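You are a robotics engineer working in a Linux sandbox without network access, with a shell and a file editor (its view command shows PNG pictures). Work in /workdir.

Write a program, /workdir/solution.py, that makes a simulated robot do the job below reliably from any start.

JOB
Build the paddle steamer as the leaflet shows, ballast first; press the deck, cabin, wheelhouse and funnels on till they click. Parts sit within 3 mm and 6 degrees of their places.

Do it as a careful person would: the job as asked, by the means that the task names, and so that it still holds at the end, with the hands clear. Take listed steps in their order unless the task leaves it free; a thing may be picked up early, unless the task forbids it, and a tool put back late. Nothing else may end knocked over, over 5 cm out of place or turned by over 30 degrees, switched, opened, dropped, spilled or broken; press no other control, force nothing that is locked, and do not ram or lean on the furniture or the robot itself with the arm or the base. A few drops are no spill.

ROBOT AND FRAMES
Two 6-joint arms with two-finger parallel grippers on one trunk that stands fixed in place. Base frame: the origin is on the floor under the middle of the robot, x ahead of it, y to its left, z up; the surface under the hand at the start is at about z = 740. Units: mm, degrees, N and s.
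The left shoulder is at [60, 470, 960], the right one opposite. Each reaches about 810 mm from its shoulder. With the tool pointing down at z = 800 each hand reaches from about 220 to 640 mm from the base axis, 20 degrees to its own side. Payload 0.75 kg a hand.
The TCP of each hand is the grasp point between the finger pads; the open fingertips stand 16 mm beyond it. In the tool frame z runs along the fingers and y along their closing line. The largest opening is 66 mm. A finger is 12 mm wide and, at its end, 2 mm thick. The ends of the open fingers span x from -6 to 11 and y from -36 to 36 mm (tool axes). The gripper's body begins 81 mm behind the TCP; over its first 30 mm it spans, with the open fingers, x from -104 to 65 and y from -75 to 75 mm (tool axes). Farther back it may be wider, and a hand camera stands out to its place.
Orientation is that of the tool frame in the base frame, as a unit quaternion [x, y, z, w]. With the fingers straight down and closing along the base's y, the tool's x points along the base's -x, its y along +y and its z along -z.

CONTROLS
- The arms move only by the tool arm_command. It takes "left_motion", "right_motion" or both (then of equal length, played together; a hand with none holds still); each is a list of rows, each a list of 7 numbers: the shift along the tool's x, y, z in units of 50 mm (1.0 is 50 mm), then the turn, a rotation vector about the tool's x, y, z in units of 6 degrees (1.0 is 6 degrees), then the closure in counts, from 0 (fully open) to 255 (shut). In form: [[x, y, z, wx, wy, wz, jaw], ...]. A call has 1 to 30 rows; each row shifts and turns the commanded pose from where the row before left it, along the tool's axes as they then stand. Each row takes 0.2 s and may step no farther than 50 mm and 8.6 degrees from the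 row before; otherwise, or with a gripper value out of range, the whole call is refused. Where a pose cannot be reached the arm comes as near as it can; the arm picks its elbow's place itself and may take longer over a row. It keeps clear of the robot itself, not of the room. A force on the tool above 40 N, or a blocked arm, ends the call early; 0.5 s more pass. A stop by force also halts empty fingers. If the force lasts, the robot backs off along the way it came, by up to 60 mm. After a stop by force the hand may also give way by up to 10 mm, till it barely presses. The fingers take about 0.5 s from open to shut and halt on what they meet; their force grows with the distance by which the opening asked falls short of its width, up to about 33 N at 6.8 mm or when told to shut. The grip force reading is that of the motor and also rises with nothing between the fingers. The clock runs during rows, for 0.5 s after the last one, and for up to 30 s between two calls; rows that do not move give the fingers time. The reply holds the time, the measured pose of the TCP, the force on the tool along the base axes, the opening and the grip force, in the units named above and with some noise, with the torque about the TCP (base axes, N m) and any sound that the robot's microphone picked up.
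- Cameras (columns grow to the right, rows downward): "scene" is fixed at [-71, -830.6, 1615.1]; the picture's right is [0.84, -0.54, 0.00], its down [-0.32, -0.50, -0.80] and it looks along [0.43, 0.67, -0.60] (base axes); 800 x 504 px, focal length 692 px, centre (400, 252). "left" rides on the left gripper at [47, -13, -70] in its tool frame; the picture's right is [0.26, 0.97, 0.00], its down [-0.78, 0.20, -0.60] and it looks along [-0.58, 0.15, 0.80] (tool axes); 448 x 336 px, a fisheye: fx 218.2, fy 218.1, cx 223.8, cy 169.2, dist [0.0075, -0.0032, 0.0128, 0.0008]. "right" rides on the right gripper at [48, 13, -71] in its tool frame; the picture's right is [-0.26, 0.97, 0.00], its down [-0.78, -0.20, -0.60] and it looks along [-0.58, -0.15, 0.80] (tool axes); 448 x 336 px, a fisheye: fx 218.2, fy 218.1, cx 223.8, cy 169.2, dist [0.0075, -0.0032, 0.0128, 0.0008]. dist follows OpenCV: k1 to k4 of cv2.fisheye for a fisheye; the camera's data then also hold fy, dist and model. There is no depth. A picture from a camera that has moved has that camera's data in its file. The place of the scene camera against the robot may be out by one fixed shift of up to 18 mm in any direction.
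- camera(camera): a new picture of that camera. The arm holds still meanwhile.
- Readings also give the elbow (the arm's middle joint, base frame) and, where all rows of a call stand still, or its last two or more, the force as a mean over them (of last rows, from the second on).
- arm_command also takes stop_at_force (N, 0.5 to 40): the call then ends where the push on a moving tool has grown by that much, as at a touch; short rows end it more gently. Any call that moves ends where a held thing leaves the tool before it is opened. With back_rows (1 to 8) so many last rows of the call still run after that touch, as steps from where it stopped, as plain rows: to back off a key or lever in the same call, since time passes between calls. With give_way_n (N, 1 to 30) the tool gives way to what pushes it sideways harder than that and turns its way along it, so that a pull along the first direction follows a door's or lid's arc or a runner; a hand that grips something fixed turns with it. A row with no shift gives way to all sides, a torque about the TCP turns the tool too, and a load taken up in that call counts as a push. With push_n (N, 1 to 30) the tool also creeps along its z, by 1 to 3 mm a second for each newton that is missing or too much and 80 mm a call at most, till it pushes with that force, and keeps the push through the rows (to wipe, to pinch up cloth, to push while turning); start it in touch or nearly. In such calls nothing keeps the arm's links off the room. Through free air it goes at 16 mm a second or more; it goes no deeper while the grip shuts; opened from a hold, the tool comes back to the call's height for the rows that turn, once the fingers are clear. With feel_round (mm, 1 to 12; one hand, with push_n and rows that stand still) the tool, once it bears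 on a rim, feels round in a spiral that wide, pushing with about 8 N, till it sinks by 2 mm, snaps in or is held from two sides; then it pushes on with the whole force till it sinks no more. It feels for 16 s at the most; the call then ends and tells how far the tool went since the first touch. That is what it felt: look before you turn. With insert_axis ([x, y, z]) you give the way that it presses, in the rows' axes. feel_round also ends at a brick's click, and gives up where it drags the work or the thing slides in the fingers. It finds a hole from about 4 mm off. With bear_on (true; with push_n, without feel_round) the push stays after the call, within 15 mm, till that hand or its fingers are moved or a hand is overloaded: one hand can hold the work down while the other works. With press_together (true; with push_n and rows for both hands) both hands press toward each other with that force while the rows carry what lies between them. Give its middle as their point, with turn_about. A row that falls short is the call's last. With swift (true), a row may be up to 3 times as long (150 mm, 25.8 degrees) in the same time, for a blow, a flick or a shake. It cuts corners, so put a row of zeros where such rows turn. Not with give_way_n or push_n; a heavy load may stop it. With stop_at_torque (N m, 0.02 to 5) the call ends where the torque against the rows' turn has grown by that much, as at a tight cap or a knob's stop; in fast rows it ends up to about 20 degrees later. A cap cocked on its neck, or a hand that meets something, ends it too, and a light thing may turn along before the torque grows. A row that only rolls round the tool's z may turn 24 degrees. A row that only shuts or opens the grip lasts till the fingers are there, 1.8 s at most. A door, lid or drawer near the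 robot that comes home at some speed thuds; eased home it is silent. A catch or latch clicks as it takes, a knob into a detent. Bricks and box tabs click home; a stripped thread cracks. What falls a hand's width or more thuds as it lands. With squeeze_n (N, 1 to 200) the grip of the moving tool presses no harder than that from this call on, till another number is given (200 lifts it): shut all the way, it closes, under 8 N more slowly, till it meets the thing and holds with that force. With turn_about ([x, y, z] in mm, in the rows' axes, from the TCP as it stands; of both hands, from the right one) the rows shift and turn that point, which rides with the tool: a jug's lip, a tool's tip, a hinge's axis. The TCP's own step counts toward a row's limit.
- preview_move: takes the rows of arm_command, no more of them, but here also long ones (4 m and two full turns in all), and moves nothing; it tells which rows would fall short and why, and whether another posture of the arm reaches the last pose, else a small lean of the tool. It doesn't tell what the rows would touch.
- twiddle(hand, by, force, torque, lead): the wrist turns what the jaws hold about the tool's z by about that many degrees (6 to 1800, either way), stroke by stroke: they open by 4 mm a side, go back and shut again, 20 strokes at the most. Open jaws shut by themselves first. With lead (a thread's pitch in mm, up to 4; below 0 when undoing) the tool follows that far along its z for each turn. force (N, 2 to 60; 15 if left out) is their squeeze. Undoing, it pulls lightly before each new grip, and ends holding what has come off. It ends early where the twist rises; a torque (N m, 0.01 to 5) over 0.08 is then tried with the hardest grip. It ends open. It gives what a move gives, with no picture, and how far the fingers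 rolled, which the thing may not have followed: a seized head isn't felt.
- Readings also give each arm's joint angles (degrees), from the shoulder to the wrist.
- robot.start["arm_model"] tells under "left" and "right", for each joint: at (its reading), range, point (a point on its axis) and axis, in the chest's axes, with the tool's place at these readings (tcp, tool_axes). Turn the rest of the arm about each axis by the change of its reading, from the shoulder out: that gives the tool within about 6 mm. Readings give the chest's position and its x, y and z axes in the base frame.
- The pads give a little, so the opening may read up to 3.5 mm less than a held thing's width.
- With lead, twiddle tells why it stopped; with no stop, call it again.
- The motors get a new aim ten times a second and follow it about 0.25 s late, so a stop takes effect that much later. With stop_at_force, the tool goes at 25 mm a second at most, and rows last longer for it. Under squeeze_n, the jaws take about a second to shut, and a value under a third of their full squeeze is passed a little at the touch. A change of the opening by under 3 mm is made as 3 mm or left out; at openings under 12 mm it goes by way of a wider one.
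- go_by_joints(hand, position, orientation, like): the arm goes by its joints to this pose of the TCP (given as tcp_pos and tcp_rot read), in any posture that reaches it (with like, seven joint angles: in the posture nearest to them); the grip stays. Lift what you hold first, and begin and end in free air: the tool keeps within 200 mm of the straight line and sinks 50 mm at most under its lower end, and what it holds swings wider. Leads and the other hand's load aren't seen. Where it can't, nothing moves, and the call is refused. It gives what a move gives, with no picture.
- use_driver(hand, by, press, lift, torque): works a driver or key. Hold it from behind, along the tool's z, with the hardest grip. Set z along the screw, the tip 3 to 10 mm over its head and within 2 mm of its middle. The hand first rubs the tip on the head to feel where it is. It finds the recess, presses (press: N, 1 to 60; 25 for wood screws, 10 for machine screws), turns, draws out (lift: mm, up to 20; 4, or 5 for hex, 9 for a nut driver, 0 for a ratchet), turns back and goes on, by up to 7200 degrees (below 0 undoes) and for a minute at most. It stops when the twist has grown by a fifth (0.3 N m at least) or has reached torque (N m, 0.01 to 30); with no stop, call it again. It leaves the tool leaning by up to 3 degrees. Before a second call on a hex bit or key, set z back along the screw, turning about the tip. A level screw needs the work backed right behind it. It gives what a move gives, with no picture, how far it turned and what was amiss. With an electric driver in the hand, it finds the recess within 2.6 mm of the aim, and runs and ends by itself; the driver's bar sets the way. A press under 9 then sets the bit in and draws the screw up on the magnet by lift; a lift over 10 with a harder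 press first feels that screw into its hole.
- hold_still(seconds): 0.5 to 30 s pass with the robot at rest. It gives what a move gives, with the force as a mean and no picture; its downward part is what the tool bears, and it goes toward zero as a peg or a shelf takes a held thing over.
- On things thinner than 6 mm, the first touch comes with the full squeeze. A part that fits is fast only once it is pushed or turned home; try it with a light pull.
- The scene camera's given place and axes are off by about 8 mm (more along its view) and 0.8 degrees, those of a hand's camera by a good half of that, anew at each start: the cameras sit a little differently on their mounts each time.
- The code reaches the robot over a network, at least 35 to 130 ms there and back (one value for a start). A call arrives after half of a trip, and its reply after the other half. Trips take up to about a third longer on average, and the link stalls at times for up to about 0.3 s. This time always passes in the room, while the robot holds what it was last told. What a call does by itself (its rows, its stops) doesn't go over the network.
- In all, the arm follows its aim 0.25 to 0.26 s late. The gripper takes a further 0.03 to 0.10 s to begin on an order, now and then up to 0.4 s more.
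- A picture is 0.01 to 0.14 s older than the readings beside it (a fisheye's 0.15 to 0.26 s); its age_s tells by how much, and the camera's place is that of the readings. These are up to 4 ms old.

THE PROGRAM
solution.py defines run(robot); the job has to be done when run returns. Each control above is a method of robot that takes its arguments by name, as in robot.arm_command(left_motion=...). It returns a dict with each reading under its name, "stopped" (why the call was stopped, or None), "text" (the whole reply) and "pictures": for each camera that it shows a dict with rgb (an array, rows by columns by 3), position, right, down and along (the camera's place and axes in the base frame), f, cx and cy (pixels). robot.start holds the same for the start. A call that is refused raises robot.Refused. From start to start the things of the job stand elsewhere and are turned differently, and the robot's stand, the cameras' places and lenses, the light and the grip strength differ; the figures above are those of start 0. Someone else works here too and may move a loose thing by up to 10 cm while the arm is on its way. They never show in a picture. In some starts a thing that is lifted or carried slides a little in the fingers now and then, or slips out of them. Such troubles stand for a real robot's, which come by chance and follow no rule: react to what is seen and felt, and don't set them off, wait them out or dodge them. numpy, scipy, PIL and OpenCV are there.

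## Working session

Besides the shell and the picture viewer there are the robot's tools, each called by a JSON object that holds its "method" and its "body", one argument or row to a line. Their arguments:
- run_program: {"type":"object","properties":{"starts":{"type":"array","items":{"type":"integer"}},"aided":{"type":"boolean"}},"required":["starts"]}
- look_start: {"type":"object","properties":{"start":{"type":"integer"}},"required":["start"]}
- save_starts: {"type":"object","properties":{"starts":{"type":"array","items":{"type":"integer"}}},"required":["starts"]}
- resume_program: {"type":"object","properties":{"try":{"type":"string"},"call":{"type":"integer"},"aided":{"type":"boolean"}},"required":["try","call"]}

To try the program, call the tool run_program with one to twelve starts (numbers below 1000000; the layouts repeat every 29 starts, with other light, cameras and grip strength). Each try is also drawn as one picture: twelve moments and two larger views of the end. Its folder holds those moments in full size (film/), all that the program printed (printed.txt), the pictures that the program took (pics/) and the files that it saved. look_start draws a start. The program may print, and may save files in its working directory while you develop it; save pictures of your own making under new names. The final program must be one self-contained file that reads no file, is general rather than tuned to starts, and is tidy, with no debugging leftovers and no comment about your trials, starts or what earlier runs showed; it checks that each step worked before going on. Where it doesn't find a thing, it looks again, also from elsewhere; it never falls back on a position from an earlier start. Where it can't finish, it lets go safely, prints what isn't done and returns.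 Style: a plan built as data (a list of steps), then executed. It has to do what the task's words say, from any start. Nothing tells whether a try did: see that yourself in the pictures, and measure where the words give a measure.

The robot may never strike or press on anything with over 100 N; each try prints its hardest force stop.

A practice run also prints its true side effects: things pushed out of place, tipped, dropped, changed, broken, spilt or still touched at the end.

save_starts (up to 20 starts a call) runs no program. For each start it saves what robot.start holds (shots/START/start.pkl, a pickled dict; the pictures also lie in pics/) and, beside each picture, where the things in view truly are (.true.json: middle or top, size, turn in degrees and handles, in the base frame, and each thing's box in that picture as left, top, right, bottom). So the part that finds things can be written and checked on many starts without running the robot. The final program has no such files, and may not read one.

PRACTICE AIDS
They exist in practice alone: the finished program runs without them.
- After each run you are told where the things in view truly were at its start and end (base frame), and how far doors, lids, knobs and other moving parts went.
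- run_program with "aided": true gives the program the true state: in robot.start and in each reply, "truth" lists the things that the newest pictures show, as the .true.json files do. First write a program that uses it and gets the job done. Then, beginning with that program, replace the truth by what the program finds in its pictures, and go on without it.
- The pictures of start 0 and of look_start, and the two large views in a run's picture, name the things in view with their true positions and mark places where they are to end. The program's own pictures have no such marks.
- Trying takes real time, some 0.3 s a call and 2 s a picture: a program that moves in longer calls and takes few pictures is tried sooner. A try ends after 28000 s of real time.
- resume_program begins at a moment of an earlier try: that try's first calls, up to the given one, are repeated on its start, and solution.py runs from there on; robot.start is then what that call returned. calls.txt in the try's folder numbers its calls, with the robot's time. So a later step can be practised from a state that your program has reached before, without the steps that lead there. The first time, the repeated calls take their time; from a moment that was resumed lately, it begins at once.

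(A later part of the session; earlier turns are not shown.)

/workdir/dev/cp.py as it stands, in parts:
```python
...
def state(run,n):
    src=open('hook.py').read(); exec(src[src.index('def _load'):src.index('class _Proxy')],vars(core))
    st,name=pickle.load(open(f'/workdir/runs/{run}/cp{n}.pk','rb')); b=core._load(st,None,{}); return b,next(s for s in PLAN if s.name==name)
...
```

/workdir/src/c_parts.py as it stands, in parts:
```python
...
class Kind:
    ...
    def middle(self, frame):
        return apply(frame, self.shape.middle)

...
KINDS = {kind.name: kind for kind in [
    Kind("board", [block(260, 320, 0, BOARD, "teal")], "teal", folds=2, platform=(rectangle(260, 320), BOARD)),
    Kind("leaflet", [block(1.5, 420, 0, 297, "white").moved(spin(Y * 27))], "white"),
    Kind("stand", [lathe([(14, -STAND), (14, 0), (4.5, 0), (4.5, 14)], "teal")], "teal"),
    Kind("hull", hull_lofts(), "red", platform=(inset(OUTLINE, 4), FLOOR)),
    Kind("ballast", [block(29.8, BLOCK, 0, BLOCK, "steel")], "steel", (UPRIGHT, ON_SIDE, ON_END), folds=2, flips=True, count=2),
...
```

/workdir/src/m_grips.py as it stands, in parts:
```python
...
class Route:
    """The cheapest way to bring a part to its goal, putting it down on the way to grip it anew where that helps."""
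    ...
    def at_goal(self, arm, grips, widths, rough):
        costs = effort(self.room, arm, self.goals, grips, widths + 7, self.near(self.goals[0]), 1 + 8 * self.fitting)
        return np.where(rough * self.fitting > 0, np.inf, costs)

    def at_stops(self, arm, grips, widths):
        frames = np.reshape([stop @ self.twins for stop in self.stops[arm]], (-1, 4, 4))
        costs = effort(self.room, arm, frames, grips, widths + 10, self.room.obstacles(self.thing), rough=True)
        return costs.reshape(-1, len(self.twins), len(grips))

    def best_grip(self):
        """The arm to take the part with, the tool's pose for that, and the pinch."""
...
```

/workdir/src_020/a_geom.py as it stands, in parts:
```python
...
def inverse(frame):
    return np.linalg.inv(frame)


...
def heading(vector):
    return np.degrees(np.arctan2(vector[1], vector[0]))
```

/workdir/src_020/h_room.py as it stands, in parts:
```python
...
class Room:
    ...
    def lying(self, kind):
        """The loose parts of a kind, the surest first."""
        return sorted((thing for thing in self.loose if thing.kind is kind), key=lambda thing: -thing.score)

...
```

```bash
cd /workdir; cat src/g_arm.py src/h_room.py src/k_ways.py
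```

```text
# ---------------------------------------------------------------- the arms

SHOULDER = np.array([60.0, 470, 960])
UPPER_ARM, FOREARM, HAND = np.array([60.0, 0, 300]), 299.7, 199.6
JOINT_AXES = (Z, Y, Y, X, Y, X)
JOINT_RANGES = np.array([[-168, 168], [-95, 64], [30, 168], [-120, 120], [13, 119], [-169, 169]])
LINK_WEIGHTS = np.array([0, 7.75, 3.14, 4.02, 1.13, 5.4])      # N
SAG = np.array([0, 0.175, 0.16, 0.55, 0.25, 0])                # degrees that each joint gives per N m
FRICTION = np.array([0.28, 0.69, 0.43, 0.11, 0.07, 0.27])      # degrees by which each joint trails its command
WIDEST = 66.0
DOWN = np.diag([-1.0, 1, -1])


class Mishap(Exception):
    """Something did not go as planned; the step is tried afresh."""


class Impasse(Exception):
    """Trying again will not help."""


class Arm:
    """One arm with its gripper and camera. Its poses and joint angles are the true ones, as far as they are known."""

    def __init__(self, robot, name):
        self.robot, self.name = robot, name
        self.side = 1 if name == "left" else -1
        self.shoulder = SHOULDER * [1, self.side, 1]
        self.offsets = np.zeros(6)          # true joint angles less the ones read
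        self.jaw, self.parked = 0, False
        self.load = self.grip = self.pinch = None   # the thing in the fingers, its pose in the tool's axes, and how it is held
        self.plumb = Z                      # which way was down, in the tool's axes, when it was taken
        self.tries, self.clicked = 0, False         # how often it was offered up since, and whether it was heard to click
        self.note(robot.start)
        self.mount = inverse(self.tool) @ camera_pose(robot.start["pictures"][name])
        self.gains = np.ones(3)             # the camera's white balance
        self.command = None                 # unknown until the arm is given an absolute pose

    # Kinematics; these take one posture or a stack of them.

    def chain(self, joints):
        """The tool's pose, and the axis and place of each joint."""
        angles = np.asarray(joints, float) - [0, 0, 90, 0, 0, 0]
        rotation, place, axes, places = np.eye(3), self.shoulder, [], []
        for number, (axis, link) in enumerate(zip(JOINT_AXES, (0 * X, UPPER_ARM, FOREARM * X, 0 * X, 0 * X, HAND * X))):
            rotation = rotation @ turns(axis, angles[..., number])
            axes.append(rotation @ axis)
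            places.append(place + 0 * axes[-1])
            place = place + rotation @ link
        return pose(place, rotation @ turn(Y * 90)), np.stack(axes, -2), np.stack(places, -2)

    def pose_at(self, joints):
        return self.chain(joints)[0]

    def slopes(self, joints, point):
        """How a point of the tool shifts and the tool turns for a degree of each joint."""
        tool, axes, places = self.chain(joints)
        return np.c_[np.radians(np.cross(axes, apply(tool, point) - places)), axes].T

    def joints_for(self, tool):
        """The joint angles for a tool pose; NaN where it is too far."""
        wrist = tool[..., :3, 3] - HAND * tool[..., :3, 2] - self.shoulder
        span, upper = np.linalg.norm(wrist, axis=-1), np.linalg.norm(UPPER_ARM)
        with np.errstate(invalid="ignore"):
            rise = np.arccos((upper ** 2 + span ** 2 - FOREARM ** 2) / (2 * upper * span))
            bend = np.arccos((span ** 2 - upper ** 2 - FOREARM ** 2) / (2 * upper * FOREARM))
        crank = np.arctan2(UPPER_ARM[0], UPPER_ARM[2])
        waist = np.degrees(np.arctan2(wrist[..., 1], wrist[..., 0]))
        shoulder, elbow = np.degrees(np.arccos(wrist[..., 2] / span) - rise - crank), np.degrees(bend + crank)
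        rest = (turns(Z, waist) @ turns(Y, shoulder + elbow - 90)).swapaxes(-1, -2) @ tool[..., :3, :3] @ turn(Y * -90)
        hand = np.degrees([np.arctan2(rest[..., 1, 0], -rest[..., 2, 0]), np.arccos(rest[..., 0, 0].clip(-1, 1)),
                           np.arctan2(rest[..., 0, 1], rest[..., 0, 2])])
        return np.stack([waist, shoulder, elbow, *hand], -1)

    def strain(self, tool):
        """How awkward a pose is: 0 for an easy one, infinite for one out of reach."""
        joints = self.joints_for(tool)
        room = np.minimum(joints - JOINT_RANGES[:, 0], JOINT_RANGES[:, 1] - joints)
        return np.where((room > 0).all(-1), (np.clip(1 - room / [10, 10, 28, 50, 20, 10], 0, 1) ** 2).sum(-1), np.inf)

    def command_for(self, joints, direction=0, push=0):
        """The pose to command for these angles, allowing for gravity, friction and a downward push."""
        tool, axes, places = self.chain(joints)
        centres = np.array([places[0], places[1] + 0.7 * (places[2] - places[1]), places[2] + 0.35 * (places[3] - places[2]),
                            places[2] + 0.85 * (places[3] - places[2]), apply(tool, [0, 0, -155]), apply(tool, [15, 0, -95])])
        levers = np.einsum("ja,jla->jl", axes, np.cross(np.vstack([centres, tool[:3, 3]]) - places[:, None], -Z)) / 1000
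        load = np.triu(levers[:, :6]) @ LINK_WEIGHTS - 1.55 * push * levers[:, 6]
        friction = FRICTION * [1, abs(load[1]) / 7, 1, 1, 1, 1]
        return self.pose_at(joints - self.offsets + direction * friction - SAG * load)

    # Readings

    def note(self, reply):
        """Takes in a reply. The angles are read coarsely, so the tool's read pose refines them."""
        self.angles, self.gap = list(reply[self.name + "_joint angles"]), reply[self.name + "_finger_gap"]
        self.clicked |= "snap" in reply["text"]
        coarse = np.delete(self.angles, 2) * [-self.side, 1, 1, -self.side, 1, -self.side]
        read = pose(reply[self.name + "_tcp_pos"], Rotation.from_quat(reply[self.name + "_tcp_rot"]).as_matrix())
        slopes, error = self.slopes(coarse, (0, 0, 0)), difference(read, self.pose_at(coarse))
        self.read = coarse + slopes.T @ np.linalg.solve(slopes @ slopes.T + 3 * np.eye(6), error)
        if self.load:
            self.load.frame = self.tool @ self.grip

    @property
    def joints(self):
        return self.read + self.offsets

    @property
    def tool(self):
        return self.pose_at(self.joints)

    def snap(self):
        view = View(self.robot.camera(camera=self.name)["pictures"][self.name], self.gains)
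        view.arm, view.read, view.gap = self, self.read, self.gap
        return self.placed(view)

    def placed(self, view):
        """Gives one of this arm's pictures the camera pose that the present calibration implies."""
        tool = self.pose_at(view.read + self.offsets)
        view.place(tool @ self.mount, fingers(view.gap, 0.4), tool)
        return view

    # Motion

    def send(self, rows, **options):
        for first in range(0, len(rows), 30):
            motion = [[float(value) for value in row] for row in rows[first:first + 30]]
            reply = self.robot.arm_command(**{self.name + "_motion": motion}, **options)
            self.note(reply)
            if reply["stopped"] or "out of reach" in reply["text"]:
                self.command = None
                raise Mishap(f"the {self.name} arm fell short: {reply['stopped'] or 'out of reach'}")

    def anchor(self):
        """Rows are steps from the last command, of which long ways lose track: sets it to where the arm is."""
        self.command = self.command_for(self.joints)
        with suppress(self.robot.Refused):
            self.note(self.robot.go_by_joints(hand=self.name, position=self.command[:3, 3].tolist(), like=self.angles,
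                                              orientation=Rotation.from_matrix(self.command[:3, :3]).as_quat().tolist()))

    def rows_to(self, command):
        step, self.command = inverse(self.command) @ command, command
        rotation = turn_vector(step)
        count = int(max(np.linalg.norm(step[:3, 3]) / 49, np.linalg.norm(rotation) / 8.5)) + 1
        return [[*step[:3, 3] @ turn(rotation * k / count) / (50 * count), *rotation / (6 * count), self.jaw]
                for k in range(count)]

    def follow(self, path):
        """Goes through a list of postures, and then eases off so that the joints do not creep on."""
        if self.command is None:
            self.anchor()
        rows, turning, direction, self.parked = [], self.joints, np.zeros(6), False
        for joints in [*path, path[-1]]:
            moved = abs(joints - turning) > 0.025
            direction, turning = np.where(moved, np.sign(joints - turning), direction), np.where(moved, joints, turning)
            rows += self.rows_to(self.command_for(joints, direction))
        self.send(rows + self.rows_to(self.command_for(path[-1])))

    def line(self, start, end, pace):
        """The postures along a straight way between two poses, slowing down at its end."""
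        change = difference(end, start)
        count = int(max(np.linalg.norm(change[:3]) / pace, np.linalg.norm(change[3:]) / 6)) + 1
        shares = [*np.arange(1, count) / count, 1 - 0.3 / count, 1]
        path = self.joints_for(np.array([nudged(start, change * share) for share in shares]))
        if np.isnan(path).any() or abs(np.diff(path, axis=0)).max() > 90:
            raise Mishap(f"the {self.name} arm cannot go straight there")
        return list(path)

    def slide(self, tool, pace=12):
        self.follow(self.line(self.tool, tool, pace))

    def feel_in(self):
        """Bearing lightly on a rim, feels round till what it holds sinks in."""
        with suppress(Mishap):      # the robot ends the call when it has sunk
            self.send([[0] * 6 + [self.jaw]] * 2, push_n=8, feel_round=3, insert_axis=(-self.tool[2, :3]).tolist())
        self.command = None

    def press(self):
        """Pushes straight down, ever harder, till something is heard to snap home."""
        joints = self.joints
        with suppress(Mishap):      # the robot's own force limit may end the push
            for push in range(10, 46, 5):
                if not self.clicked:
                    self.send(self.rows_to(self.command_for(joints, 0, push)) + [[0] * 6 + [self.jaw]])
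                    trace("press", "", push=push, F=np.array(_R.last[self.name + "_force"]), went=difference(self.tool, self.pose_at(joints)))  # DEV
        self.follow([self.joints])

    def settle(self, tool, point=(0, 0, 0), tolerance=0.45, tries=3):
        """Takes out what is left of the error at a point of the tool, above all sideways.

        Small steps are left to the wrist, whose joints stick least.
        """
        slack, missed = np.array([tolerance, tolerance, 2, 1, 1, 1]), np.zeros(6)
        for _ in range(tries):
            joints, now = self.joints, self.tool
            error = np.r_[apply(tool, point) - apply(now, point), difference(tool, now)[3:]] / slack
            if abs(error).max() < 1:
                break
            slopes, reluctance = self.slopes(joints, point) / slack[:, None], np.array([30, 15, 15, 0.1, 0.1, 0.1])
            for _ in range(2):
                step = np.linalg.solve(slopes.T @ slopes + np.diag(reluctance), slopes.T @ error)
                reluctance = np.where(abs(step) < FRICTION * [0.3, 0.2, 0.3, 0, 0, 0.5], 1e9, 0.1)
            extra = np.where(missed * step > 0, 0.6 * missed, 0)
            self.follow([joints + (step + extra) / 2, joints + step + extra])
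            missed = np.clip(joints + step + extra - self.joints, -0.3, 0.3)

    def set_opening(self, opening, at_once=True):
        self.jaw = int(round(255 * np.clip(1 - opening / WIDEST, 0, 1)))
        if at_once:
            self.send([[0] * 6 + [self.jaw]] * 2)
# ---------------------------------------------------------------- what is where

TABLE = 740.0
TABLE_FROM, TABLE_TO = np.array([170, -680]), np.array([870, 680])
PLINTH = (183, 850)             # how far forward and how high the robot's own body reaches
COLUMN = (120, 960)             # the radius and height of the column under each shoulder
WOBBLE = doubt(0.8, 0.25)       # of a calibrated camera's pose
BODY = np.array([[-104, 65], [-75, 75], [-230, -81]])
CAMERA_BOX = np.array([[20, 72], [-40, 40], [-81, -62]])


@dataclass(eq=False)
class Thing:
    kind: Kind
    frame: np.ndarray
    covariance: np.ndarray = field(default_factory=lambda: doubt(2, 2))
    score: float = 2            # how well the pictures bear it out

    @property
    def solid(self):
        return self.kind.shape, self.frame

    @property
    def middle(self):
        return self.kind.middle(self.frame)

    @property
    def skin(self):
        return apply(self.frame, self.kind.skin)

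    @property
    def level(self):
        return self.frame[2, 3] + self.kind.platform[1]

    @property
    def outward(self):
        """The level directions out over each side of its platform."""
        outline = self.kind.platform[0]
        return np.cross(unit(np.c_[np.roll(outline, -1, 0) - outline, np.zeros(len(outline))]), Z) @ self.frame[:3, :3].T

    def beyond(self, points):
        """How far the points lie beyond each side of its platform."""
        outline, outward = self.kind.platform[0], self.outward[:, :2]
        corners = apply(self.frame, np.c_[outline, np.zeros(len(outline))])[:, :2]
        return points[..., :2] @ outward.T - (corners * outward).sum(1)

    def overlaps(self, other):
        near = np.linalg.norm(self.middle - other.middle) < self.kind.shape.radius + other.kind.shape.radius
        return near and (cKDTree(self.skin).query(other.skin)[0] < 4).mean() > 0.35


def gripper_corners(tools, openings):
    """For each tool pose, sixteen corners of the fingers and then those of the gripper's body."""
    boxes = [[(x0, x1), (-y, y), (z,)] for z, x0, x1, _, y in FINGER[[3, 5, 6, 7]]]
    boxes += [*BODY[:2], np.linspace(*BODY[2], 4)], CAMERA_BOX
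    corners = np.array([corner for box in boxes for corner in itertools.product(*box)])
    spread = Y * np.sign(corners) * (np.arange(len(corners)) < 16)[:, None]
    return apply(tools, corners + spread * np.reshape(openings, (-1, 1, 1)) / 2)


def clearance(tools, openings, points, enough=30):
    """For each tool pose, how near the gripper comes to the points, on its way in along its fingers too."""
    result = np.full(len(tools), float(enough))
    for number, (tool, half) in enumerate(zip(tools, np.broadcast_to(openings, len(tools)) / 2)):
        x, y, z = tool[:3, :3].T @ (points - tool[:3, 3]).T
        near = (z < 16 + enough) & (abs(y) < 75 + enough) & (abs(x + 16) < 88 + enough) & (z > BODY[2, 0] - enough)
        if near.any():
            x, y, z = x[near], abs(y[near]), z[near]
            back, front, outer = (np.interp(z, FINGER[:, 0], FINGER[:, column]) for column in (1, 2, 4))
            gaps = [np.max([back - x, x - front, half - y, y - half - outer, z - 16], 0)]
            gaps += [np.max([box[0, 0] - x, x - box[0, 1], y - box[1, 1], z - box[2, 1]], 0) for box in (BODY, CAMERA_BOX)]
            result[number] = min(enough, np.min(gaps))
    return result


class Room:
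    def __init__(self):
        self.boards, self.leaflet = [], []
        self.stands = []        # that parts were taken from
        self.loose = []         # parts that lie about
        self.boat = []          # the hull, and the parts fitted so far
        self.held = []
        self.failed = []        # tool poses at which taking or leaving a part did not work

    @property
    def things(self):
        return [*self.leaflet, *self.loose, *self.boat, *self.held]

    def lying(self, kind):
        """The loose parts of a kind, the surest first."""
        return sorted((thing for thing in self.loose if thing.kind is kind), key=lambda thing: -thing.score)

    def wanted(self, kind):
        return kind.count - sum(thing.kind is kind for thing in self.boat + self.held)

    def add(self, thing):
        """Takes a new find in among the loose parts, unless surer ones rule it out."""
        rivals = [other for other in self.things if other.overlaps(thing)]
        if thing.score > thing.kind.least - 0.3 and all(other in self.loose and other.score < thing.score for other in rivals):
            self.loose = [other for other in self.loose if other not in rivals] + [thing]
            extra = self.lying(thing.kind)[self.wanted(thing.kind):]
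            self.loose = [other for other in self.loose if other not in extra]

    def obstacles(self, but=None):
        things = self.leaflet + self.stands + self.loose + self.boat
        return np.vstack([np.zeros((1, 3))] + [thing.skin for thing in things if thing is not but])

    @property
    def platforms(self):
        return [thing for thing in self.boards + self.boat if thing.kind.platform]

    def ground(self, points, margin=0):
        """The height of the table, or of a board or the boat, under the points."""
        height = np.full(np.shape(points)[:-1], TABLE)
        for thing in self.platforms:
            height = np.where(thing.beyond(points).max(-1) < margin, np.maximum(height, thing.level), height)
        return height

    def headroom(self, points):
        """How far the lowest of the points is above the ground, or above the robot's own body."""
        x, y, z = np.moveaxis(points, -1, 0)
        robot = np.maximum((x < PLINTH[0]) * PLINTH[1], (np.hypot(x - SHOULDER[0], abs(y) - SHOULDER[1]) < COLUMN[0]) * COLUMN[1])
        return (z - np.maximum(robot, self.ground(points, 2))).min(-1)

    def move_boat(self, frame):
        change = frame @ inverse(self.boat[0].frame)
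        for thing in self.boat:
            thing.frame = change @ thing.frame
# ---------------------------------------------------------------- ways through the room

SIGHT = unit([-0.26, 0.08, 0.96])      # from a camera, in its tool's axes, to where the fingers hide least
LOOKING = np.array([turn(Z * yaw) @ DOWN @ turn(Y * pitch) @ turn(X * roll)
                    for yaw in range(0, 360, 20) for pitch in (-20, 0, 18, 36) for roll in (-24, 0, 24)])


def raised(arm, tool, height):
    """The pose brought up to a height (along the fingers, if they are empty), and drawn in as far as the arm needs."""
    way = Z if arm.load or tool[2, 2] > -0.5 else tool[:3, 2] / tool[2, 2]
    tool = shifted(tool, way * max(0, height - tool[2, 3]))
    inward = unit((arm.shoulder - tool[:3, 3]) * [1, 1, 0])
    tools = shifted(tool, inward * np.array([0, *range(6, 200, 6), *range(-6, -100, -6)])[:, None])
    easy = np.isfinite(arm.strain(tools))
    return tools[easy.argmax()] if easy.any() else None


def travel(room, arm, goal, floor=TABLE + 70, margin=18):
    """Goes up, across and down to a pose, no higher than the things on the way ask for."""
    start, points, best = arm.tool, room.obstacles(), (-np.inf, None)
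    tree = cKDTree(points)
    opening = arm.gap if arm.load else max(arm.gap, WIDEST * (1 - arm.jaw / 255))
    for lift in (0, 15, 30, 45, 60, 80, 105, 135, 170):
        corners = [raised(arm, tool, min(start[2, 3], goal[2, 3]) + lift) for tool in (start, goal)]
        if any(corner is None for corner in corners):
            break
        first, last = (arm.joints_for(corner) for corner in corners)
        count = int((abs(last - first) / [3.5, 4, 6, 7, 7, 7]).max()) + 2
        across = np.linspace(first, last, count)
        tools = arm.pose_at(np.linspace(first, last, 2 * count))
        gripper = gripper_corners(tools, opening)
        spare = [clearance(tools, opening, points).min(), gripper[..., 2].min() - floor + margin, room.headroom(gripper).min() + 8]
        if arm.load:
            swept = apply(tools @ arm.grip, arm.load.kind.skin[::3])
            spare += [tree.query(swept, distance_upper_bound=30)[0].min(), room.headroom(swept).min()]
        best = max(best, (min(spare), (corners, across)), key=lambda entry: entry[0])
        if best[0] >= margin:
            break
    if best[0] < 5:
        raise Mishap(f"no free way for the {arm.name} arm")
    (up, over), across = best[1]
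    path = [*(arm.line(start, up, 25) if not np.allclose(start, up) else []), *across]
    path += arm.line(over, goal, 20) if not np.allclose(over, goal) else [across[-1]]
    arm.follow(path)
    arm.command = None


def viewpoint(room, arm, target, distance, earlier=(), floor=TABLE + 70):
    """The best pose from which the arm's camera sees a point, unlike the earlier ones; None if there is none."""
    reaches = distance * np.array([1, 1.2, 1.45, 1.75])
    sights = arm.mount[:3, 3] + SIGHT * [1, arm.side, 1] * reaches[:, None]
    tools = pose(target - np.einsum("rij,dj->dri", LOOKING, sights), LOOKING)
    costs = arm.strain(tools) + 3 * (reaches[:, None] / distance - 1)
    tools, costs = tools[np.isfinite(costs)], costs[np.isfinite(costs)]
    eyes, corners = apply(tools, arm.mount[None, :3, 3])[:, 0], gripper_corners(tools, WIDEST)
    slant = angle_between(eyes - target, Z)
    costs += (angle_between(tools[:, :3, 2], -Z) / 40) ** 2 + ((slant - 20) / 18) ** 2
    costs += abs(arm.joints_for(tools) - arm.joints).max(1) / 130
    for tool in earlier:
        unlike = np.linalg.norm(turn_vector(tools[:, :3, :3] @ tool[:3, :3].T), axis=1)
        costs += 4 * np.exp(-(unlike / 60) ** 2 - (np.linalg.norm(tools[:, :3, 3] - tool[:3, 3], axis=1) / 200) ** 2)
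    allowed = (corners[..., 2].min(1) > floor) & (room.headroom(corners) > 12)
    if not room.leaflet:
        allowed &= corners[..., 0].max(1) < TABLE_TO[0] - 190
    points = room.obstacles()
    for number in np.flatnonzero(allowed)[np.argsort(costs[allowed])]:
        if clearance(tools[number, None], WIDEST, points)[0] > 22:
            return tools[number]
    return None


def park(room, arm):
    if not arm.parked:
        travel(room, arm, pose([300, 450 * arm.side, TABLE + 210], turn(Z * 60 * -arm.side) @ DOWN))
        arm.parked = True
```

```bash
cd /workdir; ls runs | tail -12; grep -n "" runs/023_start54/trace.txt | cut -c1-260 | tail -60; cat runs/023_start54/printed.txt | head -40
```

```text
020_start41
020_start48
021_start39
022_start39
023_start30
023_start31
023_start35
023_start44
023_start52
023_start54
023_start56
023_start57
133:390 797s in  off[-0.8 -0.3 2.3] want[1.60]
134:391 799s seat  off[-0.2 1.1 1.7]
135:394 802s boat  q[0.31] length[839.42] moved[0.3 0.4 -0.2 -0.4 -0.2 -0.1] z[0.51]
136:394 802s check starboard barrel score[1.09] off[1.2 0.4 0.8 0.5 -1.7 -0.1]
137:394 802s == port lifebuoy cpu[91.21]
138:399 813s find lifebuoy score[1.27 1.24]
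139:402 818s last lifebuoy score[1.36] moved[-0.3 0.4 0.4 0.3 0.3 0.0] cost[2.17] tilt[0.35]
140:406 823s grip lifebuoy gap[28.10] width[30] miss[-0.4 0.1 -0.2 0.5 -0.4 -0.2] shut[0.4 -0.7 -0.2 0.3 0.1 0.1]
141:410 836s held lifebuoy best[0] q[1.2 1.1 1.1 1.1 0.9 0.9] change[0.0 0.0 0.5 0.0 0.1 -0.0] grip[] plumb[0.0 0.0 1.0]
142:410 836s boat  q[0.40] length[1018.61] moved[-0.9 -2.3 1.1 -0.7 -0.0 -0.0] z[1.61]
143:410 836s aim port lifebuoy off[-0.8 3.5 39.5 0.8 -0.1 0.1]
144:413 839s held lifebuoy best[0] q[1.1 1.1 1.1 1.1 0.9 0.9] change[-0.0 0.0 0.1 0.1 -0.5 0.0] grip[] plumb[0.0 0.0 1.0]
145:413 839s boat  q[0.36] length[1015.43] moved[-0.4 -0.5 0.5 -0.1 -0.1 -0.0] z[2.14]
146:413 839s aim port lifebuoy off[0.3 -0.0 19.9 -0.6 0.1 0.1]
147:413 839s over  off[0.3 -0.0 19.9]
148:414 841s in  off[1.2 2.0 13.6] want[11.20]
149:415 843s seat  off[0.6 0.6 1.7]
150:418 846s boat  q[0.39] length[1129.13] moved[0.1 -0.2 -0.1 -0.0 0.0 -0.0] z[2.05]
151:418 846s check port lifebuoy score[1.00] off[0.2 -0.2 0.2 -0.4 -0.2 -0.0]
152:418 846s == starboard lifebuoy cpu[93.85]
153:423 856s find lifebuoy score[1.24]
154:426 865s last lifebuoy score[1.37] moved[-0.9 0.3 0.1 0.2 0.4 0.1] cost[2.43] tilt[0.48]
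155:430 870s grip lifebuoy gap[28.10] width[30] miss[0.4 -0.4 0.5 0.2 0.1 0.0] shut[-0.4 0.7 -0.0 -0.2 -0.2 0.0]
156:433 879s held lifebuoy best[0] q[1.3 1.2 1.2 1.2 1.0 1.0] change[0.0 0.0 0.3 -0.0 -0.1 -0.0] grip[] plumb[0.0 0.0 1.0]
157:433 879s put lifebuoy tilt[0.05] at[420.0 -460.0 740.0]
158:436 883s down  miss[1.0 -1.7 1.4 -0.2 -0.4 -0.3]
159:439 888s == starboard lifebuoy cpu[95.32]
160:444 896s find lifebuoy score[1.10]
161:448 905s last lifebuoy score[1.13] moved[1.0 0.2 0.3 0.1 -0.2 -0.3] cost[2.70] tilt[0.03]
162:451 910s touch lifebuoy spare[2.21] rise[1.88] F[-3.0 0.2 11.2]
163:454 914s grip lifebuoy gap[28.10] width[30] miss[-0.5 -0.1 1.4 0.2 -0.3 -0.4] shut[0.4 -0.7 0.2 0.2 0.1 0.4]
164:455 916s MISHAP the lifebuoy cannot be brought anywhere as it is held 
165:455 916s == starboard lifebuoy cpu[96.28]
166:455 916s MISHAP the lifebuoy cannot be brought anywhere as it is held 
167:455 916s == starboard lifebuoy cpu[96.58]
168:455 916s MISHAP the lifebuoy cannot be brought anywhere as it is held 
169:455 916s == starboard lifebuoy cpu[96.86]
170:455 916s MISHAP the lifebuoy cannot be brought anywhere as it is held 
171:455 916s == starboard lifebuoy cpu[97.20]
172:455 916s MISHAP the lifebuoy cannot be brought anywhere as it is held 
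173:455 916s == starboard lifebuoy cpu[97.49]
174:455 916s MISHAP the lifebuoy cannot be brought anywhere as it is held 
175:455 916s == starboard lifebuoy cpu[97.78]
176:455 916s MISHAP the lifebuoy cannot be brought anywhere as it is held 
177:455 916s == starboard lifebuoy cpu[98.05]
178:455 916s MISHAP the lifebuoy cannot be brought anywhere as it is held 
179:455 916s == starboard lifebuoy cpu[98.34]
180:455 916s MISHAP the lifebuoy cannot be brought anywhere as it is held 
181:455 916s == starboard lifebuoy cpu[98.67]
182:455 916s MISHAP the lifebuoy cannot be brought anywhere as it is held 
183:455 916s == starboard lifebuoy cpu[98.99]
184:455 916s MISHAP the lifebuoy cannot be brought anywhere as it is held 
185:455 916s == starboard lifebuoy cpu[99.28]
186:455 916s MISHAP the lifebuoy cannot be brought anywhere as it is held 
187:455 916s == starboard lifebuoy cpu[99.57]
188:455 916s MISHAP the lifebuoy cannot be brought anywhere as it is held 
189:455 916s == starboard lifebuoy cpu[99.85]
190:455 916s MISHAP the lifebuoy cannot be brought anywhere as it is held 
191:455 916s == starboard lifebuoy cpu[100.15]
192:455 916s MISHAP the lifebuoy cannot be brought anywhere as it is held 
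starboard lifebuoy: the lifebuoy cannot be brought anywhere as it is held
starboard lifebuoy: the lifebuoy cannot be brought anywhere as it is held
starboard lifebuoy: the lifebuoy cannot be brought anywhere as it is held
starboard lifebuoy: the lifebuoy cannot be brought anywhere as it is held
starboard lifebuoy: the lifebuoy cannot be brought anywhere as it is held
starboard lifebuoy: the lifebuoy cannot be brought anywhere as it is held
starboard lifebuoy: the lifebuoy cannot be brought anywhere as it is held
starboard lifebuoy: the lifebuoy cannot be brought anywhere as it is held
starboard lifebuoy: the lifebuoy cannot be brought anywhere as it is held
starboard lifebuoy: the lifebuoy cannot be brought anywhere as it is held
starboard lifebuoy: the lifebuoy cannot be brought anywhere as it is held
starboard lifebuoy: the lifebuoy cannot be brought anywhere as it is held
starboard lifebuoy: the lifebuoy cannot be brought anywhere as it is held
starboard lifebuoy: the lifebuoy cannot be brought anywhere as it is held
starboard lifebuoy: the lifebuoy cannot be brought anywhere as it is held
Stopping: the starboard lifebuoy could not be fitted.
Not done: starboard lifebuoy, cabin, aft funnel, fore funnel, wheelhouse, mast, aft funnel top, fore funnel top, pennant
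calls 455 time 916 cpu 101
```

```bash
cd /workdir; cat dev/cp.py; ls runs/023_start54/ | head -60; cat src/c_parts.py
```

```text
"""cp.py RUN N kind: what the grips cost at a checkpoint"""
from tv import *
from fake import Fake
import core
def state(run,n):
    src=open('hook.py').read(); exec(src[src.index('def _load'):src.index('class _Proxy')],vars(core))
    st,name=pickle.load(open(f'/workdir/runs/{run}/cp{n}.pk','rb')); b=core._load(st,None,{}); return b,next(s for s in PLAN if s.name==name)
def report(b,step,thing):
    room=b.room; goal=b.fitted[step.on].frame@step.place; r=Route(room,b.arms,thing,goal,True)
    for arm in b.arms:
        c=effort(room,arm,thing.frame@r.twins,r.grips.frames,r.grips.widths+10,r.near(thing.frame)).min(0)
        for p in PINCHES[thing.kind.name][:6]:
            m=np.array([q is p for q in r.grips.pinches]); print('   ',arm.name,p.centre,p.axis,m.sum(),'here %.1f onward %.1f total %.1f'%(c[m].min(),r.onward[arm][m].min(),(c+r.onward[arm])[m].min()))
    return r
if __name__=='__main__':
    b,step=state(sys.argv[1],int(sys.argv[2]))
    print([(t.kind.name,t.middle.round(),round(t.score,2)) for t in b.room.loose])
    for t in b.room.lying(KINDS[step.kind]): print(t.frame); report(b,step,t)
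calls.txt
cp124.pk
cp146.pk
cp151.pk
cp179.pk
cp206.pk
cp234.pk
cp257.pk
cp341.pk
cp368.pk
cp394.pk
cp418.pk
cp439.pk
cp455.pk
film
film.png
log.pk
pics
printed.txt
solution.py
trace.txt
# ---------------------------------------------------------------- the parts
# Every part has its own axes: x toward the bow, z up from its foot (the deck's from its top face).

HALF_OUTLINE = [(107, 7), (90, 23.6), (69, 36), (45, 43.5), (19, 46), (-107, 46)]
OUTLINE = np.array(HALF_OUTLINE + [(x, -y) for x, y in HALF_OUTLINE[::-1]], float)
BALLAST_BAYS = (-63, 10)
AXLE = (-141, 0, 29.6)
RIM, FLOOR, DECK, ROOF = 34.1, 3.2, 37.1, 29.2
BOARD, STAND = 8, 7     # the heights of the boards on the table, and of a lifebuoy's stand on them
BLOCK = 20.1            # the side of a ballast block; it is truly 20 wide and 21 high


def decal(outline, paint, normal, at):
    return stack([(outline, -0.3), (outline, 0.05)], paint).moved(pose(at, np.c_[np.cross(Z, normal), Z, normal]))


def hull_lofts():
    inner = inset(OUTLINE, 3.5)
    lofts = [stack([(OUTLINE * [0.955, 0.85], 0), (OUTLINE, 22), (OUTLINE, RIM), (inner, RIM), (inset(OUTLINE, 4.1), FLOOR)], "red")]
    for x in BALLAST_BAYS:
        outer, inner = rectangle(36.2, 26.2, x), rectangle(32.4, 22.4, x)
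        lofts.append(stack([(outer, FLOOR), (outer, 9), (inner, 9), (inner, FLOOR)], "red", closed=True))
    profile = [(-155, 41), (-148.1, 41), (-144.8, 35), (-144.7, 27), (-137.3, 27), (-137.2, 35), (-133.9, 41),
               (-127.1, 41), (-121.1, 27), (-107, 27)]
    for y in (33, -33):
        rings = [[(x, y + 2.85, z), (x, y - 2.85, z), (x, y - 2.85, 13), (x, y + 2.85, 13)] for x, z in profile]
        lofts.append(Loft(np.array(rings), "red"))
    return lofts


def deck_lofts():
    lofts = [stack([(OUTLINE, -3), (OUTLINE, 0)], "tan"), block(80.3, 38.3, 0, 16, "tan", -24), tube(8.1, 5.7, 0, 16, "tan", 78)]
    for side in (1, -1):
        lofts.append(lathe([(4.3, 0), (4.3, 14.3), (3, 16.2)], "tan", -88, 24 * side, sides=16))
        lofts.append(tube(13, 11.2, 0, 6.6, "tan", 44, 22 * side))
    return lofts


def cabin_lofts():
    lofts = [block(88, 45.5, 0, ROOF, "white"), block(20.3, 28.3, ROOF, 38.5, "white", 28)]
    lofts += [lathe([(6.35, ROOF), (6.35, 42.2), (5.15, 44)], "white", x) for x in (-31, -4)]
    porthole = lathe([(4.5, 0)], "glass", sides=12).rings[0, :, :2]
    return lofts + [decal(porthole, "glass", side * Y, (k * 22.1, side * 22.75, 13.8))
                    for side in (1, -1) for k in (-1.5, -0.5, 0.5, 1.5)]


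def wheelhouse_lofts():
    lofts = [block(27.4, 35.5, 0, 27, "blue"), block(31, 39, 27, 30, "blue")]
    for side in (1, -1):
        lofts.append(decal(rectangle(19.9, 10.6), "pane", side * Y, (0, side * 17.75, 15.6)))
        lofts += [decal(rectangle(12.4, 10.6), "pane", side * X, (side * 13.7, y, 15.6)) for y in (9.2, -9.2)]
    return lofts


def wheel_lofts():
    """The wheel's z is its axle, and its origin the middle."""
    lofts = [lathe([(25.2, -22), (25.2, 22)], "yellow"), lathe([(2.6, -39.2), (2.6, 39.2)], "steel", sides=12)]
    for low, high, radius, sides in ((22, 25.3, 26, 36), (25.3, 28.7, 5.8, 12)):
        lofts += [lathe([(radius, z0), (radius, z1)], "yellow", sides=sides) for z0, z1 in ((low, high), (-high, -low))]
    return lofts


def lifebuoy_lofts():
    profile = [(10.3 + 4.7 * np.sin(angle), 4.9 - 4.9 * np.cos(angle)) for angle in np.arange(12) * np.pi / 6]
    return [lathe(profile, "buoy", closed=True)]


def pennant_lofts():
    flag = np.array([(5.5, 3.3), (29.5, 12.6), (5.5, 20.2)])
    return [tube(6, 4.2, 0, 21.8, "flag"), stack([(flag, -1), (flag, 1)], "flag").moved(spin(Z * 180) @ spin(X * 90))]


# Levels of a finger along the tool's z: z, its x from and to, and its y from and to beyond half the opening.
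FINGER = np.array([
    [-81, -20, 18.5, 8.1, 27.2], [-58.7, -19.5, 18.6, 8, 27.1], [-55.5, -26.1, 24.4, 7.6, 26.9],
    [-50.2, -26.5, 27.2, 7, 26.4], [-45.2, -24.2, 26.7, 6.3, 25.9], [-35.1, -20.4, 18.4, 5.2, 24.6],
    [-10, -11.4, 13.3, 2.75, 13.9], [16, -1.5, 8.4, -0.1, 1.7]])


def fingers(opening, spare=0.0):
    levels = FINGER + np.array([0, -spare, spare, opening / 2 - spare, opening / 2 + spare])
    return Shape([Loft(np.array([[(x1, s * y1, z), (x0, s * y1, z), (x0, s * y0, z), (x1, s * y0, z)][::s]
                                 for z, x0, x1, y0, y1 in levels]), "finger") for s in (1, -1)], 2)


@dataclass
class Kind:
    name: str
    lofts: list
    paint: str
    rests: tuple = ((0, 0, 0),)     # the turns in which it can lie on a table, the usual one first
    folds: int = 1                  # how often it repeats round its z; 0 if it is round
    flips: bool = False             # it is the same upside down
    count: int = 1                  # how many of them the boat has
    least: float = 0.95             # the score that a close look at one has to reach
    odd: float = 0.03               # by how much an unusual way of lying has to score better than the usual one
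    platform: tuple = None          # the outline and height of a level face on which other things can lie
    foot: float = 0                 # how far it reaches down beyond what shows of it

    def __post_init__(self):
        self.shape = Shape(self.lofts, np.clip(np.ptp(self.lofts[0].rings[..., 0]) / 80, 1.2, 4))
        self.skin = np.vstack([self.shape.skin(3 + self.shape.radius / 40), self.shape.corners])
        self.skin = self.skin[np.unique(np.round(self.skin / 2.5), axis=0, return_index=True)[1]]
        self.bulk = ConvexHull(self.shape.corners).area / 4         # the mean area of its shadow

    def lowest(self, frame):
        return apply(frame, self.shape.corners)[:, 2].min() - self.foot

    def middle(self, frame):
        return apply(frame, self.shape.middle)

    def resting(self, rotation, spot):
        """Its pose in that attitude, with its middle over the spot and its lowest point at the spot's height."""
        frame = pose(rotation=rotation)
        return shifted(frame, spot - np.r_[self.middle(frame)[:2], self.lowest(frame)])

    def twins(self, steps=24):
        """The turns that leave it looking the same."""
        count, middle = self.folds or steps, pose(self.shape.middle * Z)
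        return np.array([spin(Z * 360 * k / count) @ middle @ spin(X * flip) @ inverse(middle)
                         for flip in (0, 180)[:1 + self.flips] for k in range(count)])


UPRIGHT, ON_SIDE, ON_END, INVERTED = (0, 0, 0), (90, 0, 0), (0, 90, 0), (180, 0, 0)
KINDS = {kind.name: kind for kind in [
    Kind("board", [block(260, 320, 0, BOARD, "teal")], "teal", folds=2, platform=(rectangle(260, 320), BOARD)),
    Kind("leaflet", [block(1.5, 420, 0, 297, "white").moved(spin(Y * 27))], "white"),
    Kind("stand", [lathe([(14, -STAND), (14, 0), (4.5, 0), (4.5, 14)], "teal")], "teal"),
    Kind("hull", hull_lofts(), "red", platform=(inset(OUTLINE, 4), FLOOR)),
    Kind("ballast", [block(29.8, BLOCK, 0, BLOCK, "steel")], "steel", (UPRIGHT, ON_SIDE, ON_END), folds=2, flips=True, count=2),
    Kind("wheel", wheel_lofts(), "yellow", (ON_SIDE, (30, 0, 0)), folds=0, flips=True),
    Kind("deck", deck_lofts(), "tan", least=1.05, platform=(OUTLINE, 0), foot=7),
    Kind("barrel", [lathe([(8.95, 0), (10.1, 8.7), (10.1, 10.9), (10.1, 17.1), (10.1, 19.3), (8.95, 28)],
                          lambda band, sector: "hoop" if band in (1, 3) else "green")],
         "green", (UPRIGHT, ON_SIDE), folds=0, flips=True, count=2, least=0.85),
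    Kind("lifebuoy", lifebuoy_lofts(), "buoy", folds=0, flips=True, count=2),
    Kind("cabin", cabin_lofts(), "white", (UPRIGHT, ON_SIDE, (-90, 0, 0)), least=1.2,
         platform=(rectangle(88, 45.5), ROOF)),
    Kind("funnel", [lathe([(7.4, 15), (7.4, 0), (10, 0), (10, 35.6), (6.7, 35.6), (6.7, 43.5), (5.25, 46)], "yellow")],
         "yellow", (UPRIGHT, ON_SIDE, INVERTED), folds=0, count=2),
    Kind("wheelhouse", wheelhouse_lofts(), "blue", (UPRIGHT, (86, 0, 0), (0, 86, 0), INVERTED), folds=2),
    Kind("mast", [lathe([(4.5, 0), (4.5, 16), (6, 16), (6, 70.3), (2.9, 70.3), (2.9, 94.5), (1.9, 96)], "brown")],
         "brown", (UPRIGHT, ON_SIDE), folds=0),
    Kind("funnel top", [tube(11, 8.2, 0, 15, "black")], "black", (UPRIGHT, ON_SIDE), folds=0, flips=True, count=2, odd=0.22),
    Kind("pennant", pennant_lofts(), "flag", (UPRIGHT, (82, -8.4, 8.4), (-82, -8.4, -8.4))),
]}
QUARTER_ROLL = pose(Z * BLOCK / 2) @ spin(X * 90) @ pose(-Z * BLOCK / 2)    # turns a ballast block on its side
```

```bash
cd /workdir/dev; export OMP_NUM_THREADS=1 OPENBLAS_NUM_THREADS=1; cat > q1.py <<'EOF'
from cp import *
np.set_printoptions(precision=1,suppress=True,linewidth=200)
for n in (418,439,455):
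    b,step=state('023_start54',n); room=b.room
    print('=====',n,step.name,[(t.kind.name,t.middle.round()) for t in room.loose])
    print('stands',[t.middle.round() for t in room.stands]); print('boat',room.boat[0].frame[:3,3], heading(room.boat[0].frame[:3,0]))
    goal=b.fitted[step.on].frame@step.place; print('goal',goal[:3,3])
    arm=next((a for a in b.arms if a.load),None)
    thing=arm.load if arm else room.lying(KINDS['lifebuoy'])[0]
    r=Route(room,b.arms,thing,goal,True)
    for a in b.arms:
        print(a.name,'stops',[s[:3,3] for s in r.stops[a]],'from_stop',r.from_stop[a], 'direct min',r.at_goal(a,r.grips.frames,r.grips.widths,r.grips.rough).min())
    if arm:
        print(arm.name, arm.grip, arm.pinch)
        grip=inverse(arm.grip)[None]; w=np.array([arm.pinch.width])
        print(r.at_goal(arm,grip,w,False)[:,0]); print(r.at_stops(arm,grip,w)[...,0].min(1))
    else:
        out=r.best_grip(); print(out[0].name, r.cost, out[2])
EOF
python q1.py
```

```text
===== 418 starboard lifebuoy [('cabin', array([657., 435., 770.])), ('wheelhouse', array([662., 273., 762.])), ('funnel', array([ 630., -196.,  759.])), ('pennant', array([ 323., -311.,  751.])), ('mast', array([ 619., -361.,  796.])), ('funnel top', array([ 586., -274.,  758.])), ('funnel', array([ 670., -273.,  771.])), ('lifebuoy', array([ 507., -195.,  762.])), ('funnel top', array([ 553., -218.,  756.]))]
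stands [array([ 507., -274.,  761.])]
boat [278.1 -43.8 742. ] -91.34873187154263
goal [256.1  45.2 778. ]
left stops [array([420., 460., 740.]), array([380., 300., 740.]), array([400., 380., 740.])] from_stop [5.2 5.2 5.2] direct min 2.4220309554882706
right stops [array([ 420., -460.,  740.]), array([ 340., -440.,  740.]), array([ 500., -460.,  740.])] from_stop [5.2 5.3 5.2] direct min 2.4308197730863546
right 2.432433568738729 [[-1.   0.   0.   3.4]
 [ 0.   1.   0.   0. ]
 [ 0.   0.  -1.  17.9]
 [ 0.   0.   0.   1. ]]
===== 439 starboard lifebuoy [('cabin', array([657., 435., 770.])), ('wheelhouse', array([662., 273., 762.])), ('pennant', array([ 323., -311.,  751.])), ('mast', array([ 619., -361.,  796.])), ('funnel', array([ 670., -273.,  771.])), ('funnel', array([ 633., -196.,  759.])), ('funnel top', array([ 587., -273.,  758.])), ('funnel top', array([ 553., -219.,  755.])), ('lifebuoy', array([ 421., -462.,  747.]))]
stands [array([ 507., -274.,  761.]), array([ 507., -194.,  761.])]
boat [278.1 -43.8 742. ] -91.34873187154263
goal [256.1  45.2 778. ]
left stops [array([420., 460., 740.]), array([380., 300., 740.]), array([400., 380., 740.])] from_stop [5.2 5.2 5.2] direct min 2.4220309554882706
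right stops [array([ 420., -460.,  740.]), array([ 340., -440.,  740.]), array([ 500., -460.,  740.])] from_stop [5.2 5.3 5.2] direct min 2.4308197730863546
right 2.527972812055839 [[-1.   0.   0.   3.4]
 [ 0.   1.   0.   0. ]
 [ 0.   0.  -1.  17.9]
 [ 0.   0.   0.   1. ]]
===== 455 starboard lifebuoy [('cabin', array([657., 435., 770.])), ('wheelhouse', array([662., 273., 762.])), ('pennant', array([ 323., -311.,  751.])), ('mast', array([ 619., -361.,  796.])), ('funnel', array([ 670., -273.,  771.])), ('funnel', array([ 633., -196.,  759.])), ('funnel top', array([ 587., -273.,  758.])), ('funnel top', array([ 553., -219.,  755.]))]
stands [array([ 507., -274.,  761.]), array([ 507., -194.,  761.])]
boat [278.1 -43.8 742. ] -91.34873187154263
goal [256.1  45.2 778. ]
left stops [array([420., 460., 740.]), array([380., 300., 740.]), array([400., 380., 740.])] from_stop [5.2 5.2 5.2] direct min 2.4220309554882706
right stops [array([ 420., -460.,  740.]), array([ 340., -440.,  740.]), array([ 500., -460.,  740.])] from_stop [5.2 5.3 5.2] direct min 2.4308197730863546
right [[-1.   0.  -0.   3.5]
 [ 0.   1.   0.  -0. ]
 [ 0.   0.  -1.  16.3]
 [ 0.   0.   0.   1. ]] Pinch(centre=(0, 0, 4.9), axis=array([0., 1., 0.]), width=30, depth=3, cost=0, rough=False)
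[inf inf inf inf inf inf inf inf inf inf inf inf inf inf inf inf inf inf inf inf inf inf inf inf inf inf inf inf inf inf inf inf inf inf inf inf inf inf inf inf inf inf inf inf inf inf inf inf]
[inf inf inf]
```

```bash
cd /workdir; for s in 30 52 35 44 31 56 57; do echo "== $s"; cat runs/023_start$s/printed.txt; done; grep -n "level" src/*.py | cut -c1-170
```

```text
== 30
starboard barrel: the starboard barrel does not go home
aft funnel top: the right arm fell short: stopped in row 24 (right hand): the held thing left the tool; th
fore funnel top: the fore funnel top does not go home
The paddle steamer is built.
calls 738 time 1458 cpu 133
== 52
The paddle steamer is built.
calls 766 time 1516 cpu 125
== 35
pennant: the pennant cannot be gripped where it lies
pennant: the pennant cannot be gripped where it lies
The paddle steamer is built.
calls 726 time 1412 cpu 109
== 44
The paddle steamer is built.
calls 809 time 1539 cpu 109
== 31
The paddle steamer is built.
calls 764 time 1440 cpu 126
== 56
The paddle steamer is built.
calls 750 time 1418 cpu 141
== 57
deck: the left arm fell short: stopped in row 20 (left hand): the held thing left the tool; the 
starboard barrel: the right arm fell short: stopped in row 5 (right hand): the held thing left the tool; the
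The paddle steamer is built.
calls 724 time 1404 cpu 149
src/b_shape.py:30:def stack(levels, colour, closed=False):
src/b_shape.py:32:    return Loft(np.array([np.c_[outline, np.full(len(outline), z)] for outline, z in levels], float), colour, closed)
src/c_parts.py:81:    levels = FINGER + np.array([0, -spare, spare, opening / 2 - spare, opening / 2 + spare])
src/c_parts.py:83:                                 for z, x0, x1, y0, y1 in levels]), "finger") for s in (1, -1)], 2)
src/c_parts.py:97:    platform: tuple = None          # the outline and height of a level face on which other things can lie
src/d_view.py:128:    def on_level(self, pixels, height):
src/d_view.py:233:        level = 40 + (colour[:, 3:] + colour[:, :-3]).mean(2) / 2
src/d_view.py:236:        contrast = np.where((here >= before) & (here > after), here / level[:, 1:-1], 0)
src/f_search.py:24:    level = view.on_level(pixel, height)
src/f_search.py:25:    spot, cell = np.r_[level[:2], ground], kind.shape.radius / (26 if kind.shape.radius > 45 else 15)
src/f_search.py:26:    slant = np.linalg.norm(level - view.eye) / max(view.eye[2] - height, 1)
src/f_search.py:29:    pixels = view.project(level + steps[None, :, None] * X + steps[:, None, None] * Y)
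src/f_search.py:38:        return np.clip((flat - level)[:, :2] / cell + half, -1000, 1000)
src/h_room.py:32:    def level(self):
src/h_room.py:37:        """The level directions out over each side of its platform."""
src/h_room.py:116:            height = np.where(thing.beyond(points).max(-1) < margin, np.maximum(height, thing.level), height)
src/j_scan.py:64:        spot = view.on_level(middle, TABLE + 20)
src/j_scan.py:77:    found = [(TABLE, None)] * bool(room.ground(view.on_level(pixel, TABLE + height), -15) == TABLE)
src/j_scan.py:79:        spot = view.on_level(pixel, thing.level + height)
src/j_scan.py:81:        if beyond.max() < 10 and room.ground(spot, -8) < thing.level + 3:
src/j_scan.py:82:            found.append((thing.level, None))
src/j_scan.py:86:            found.append((thing.level + STAND, None))
src/j_scan.py:92:    views = list({view: 0, **dict.fromkeys(best_views(views, view.on_level(pixel, TABLE + 20), kind.shape.radius))})[:3]
```

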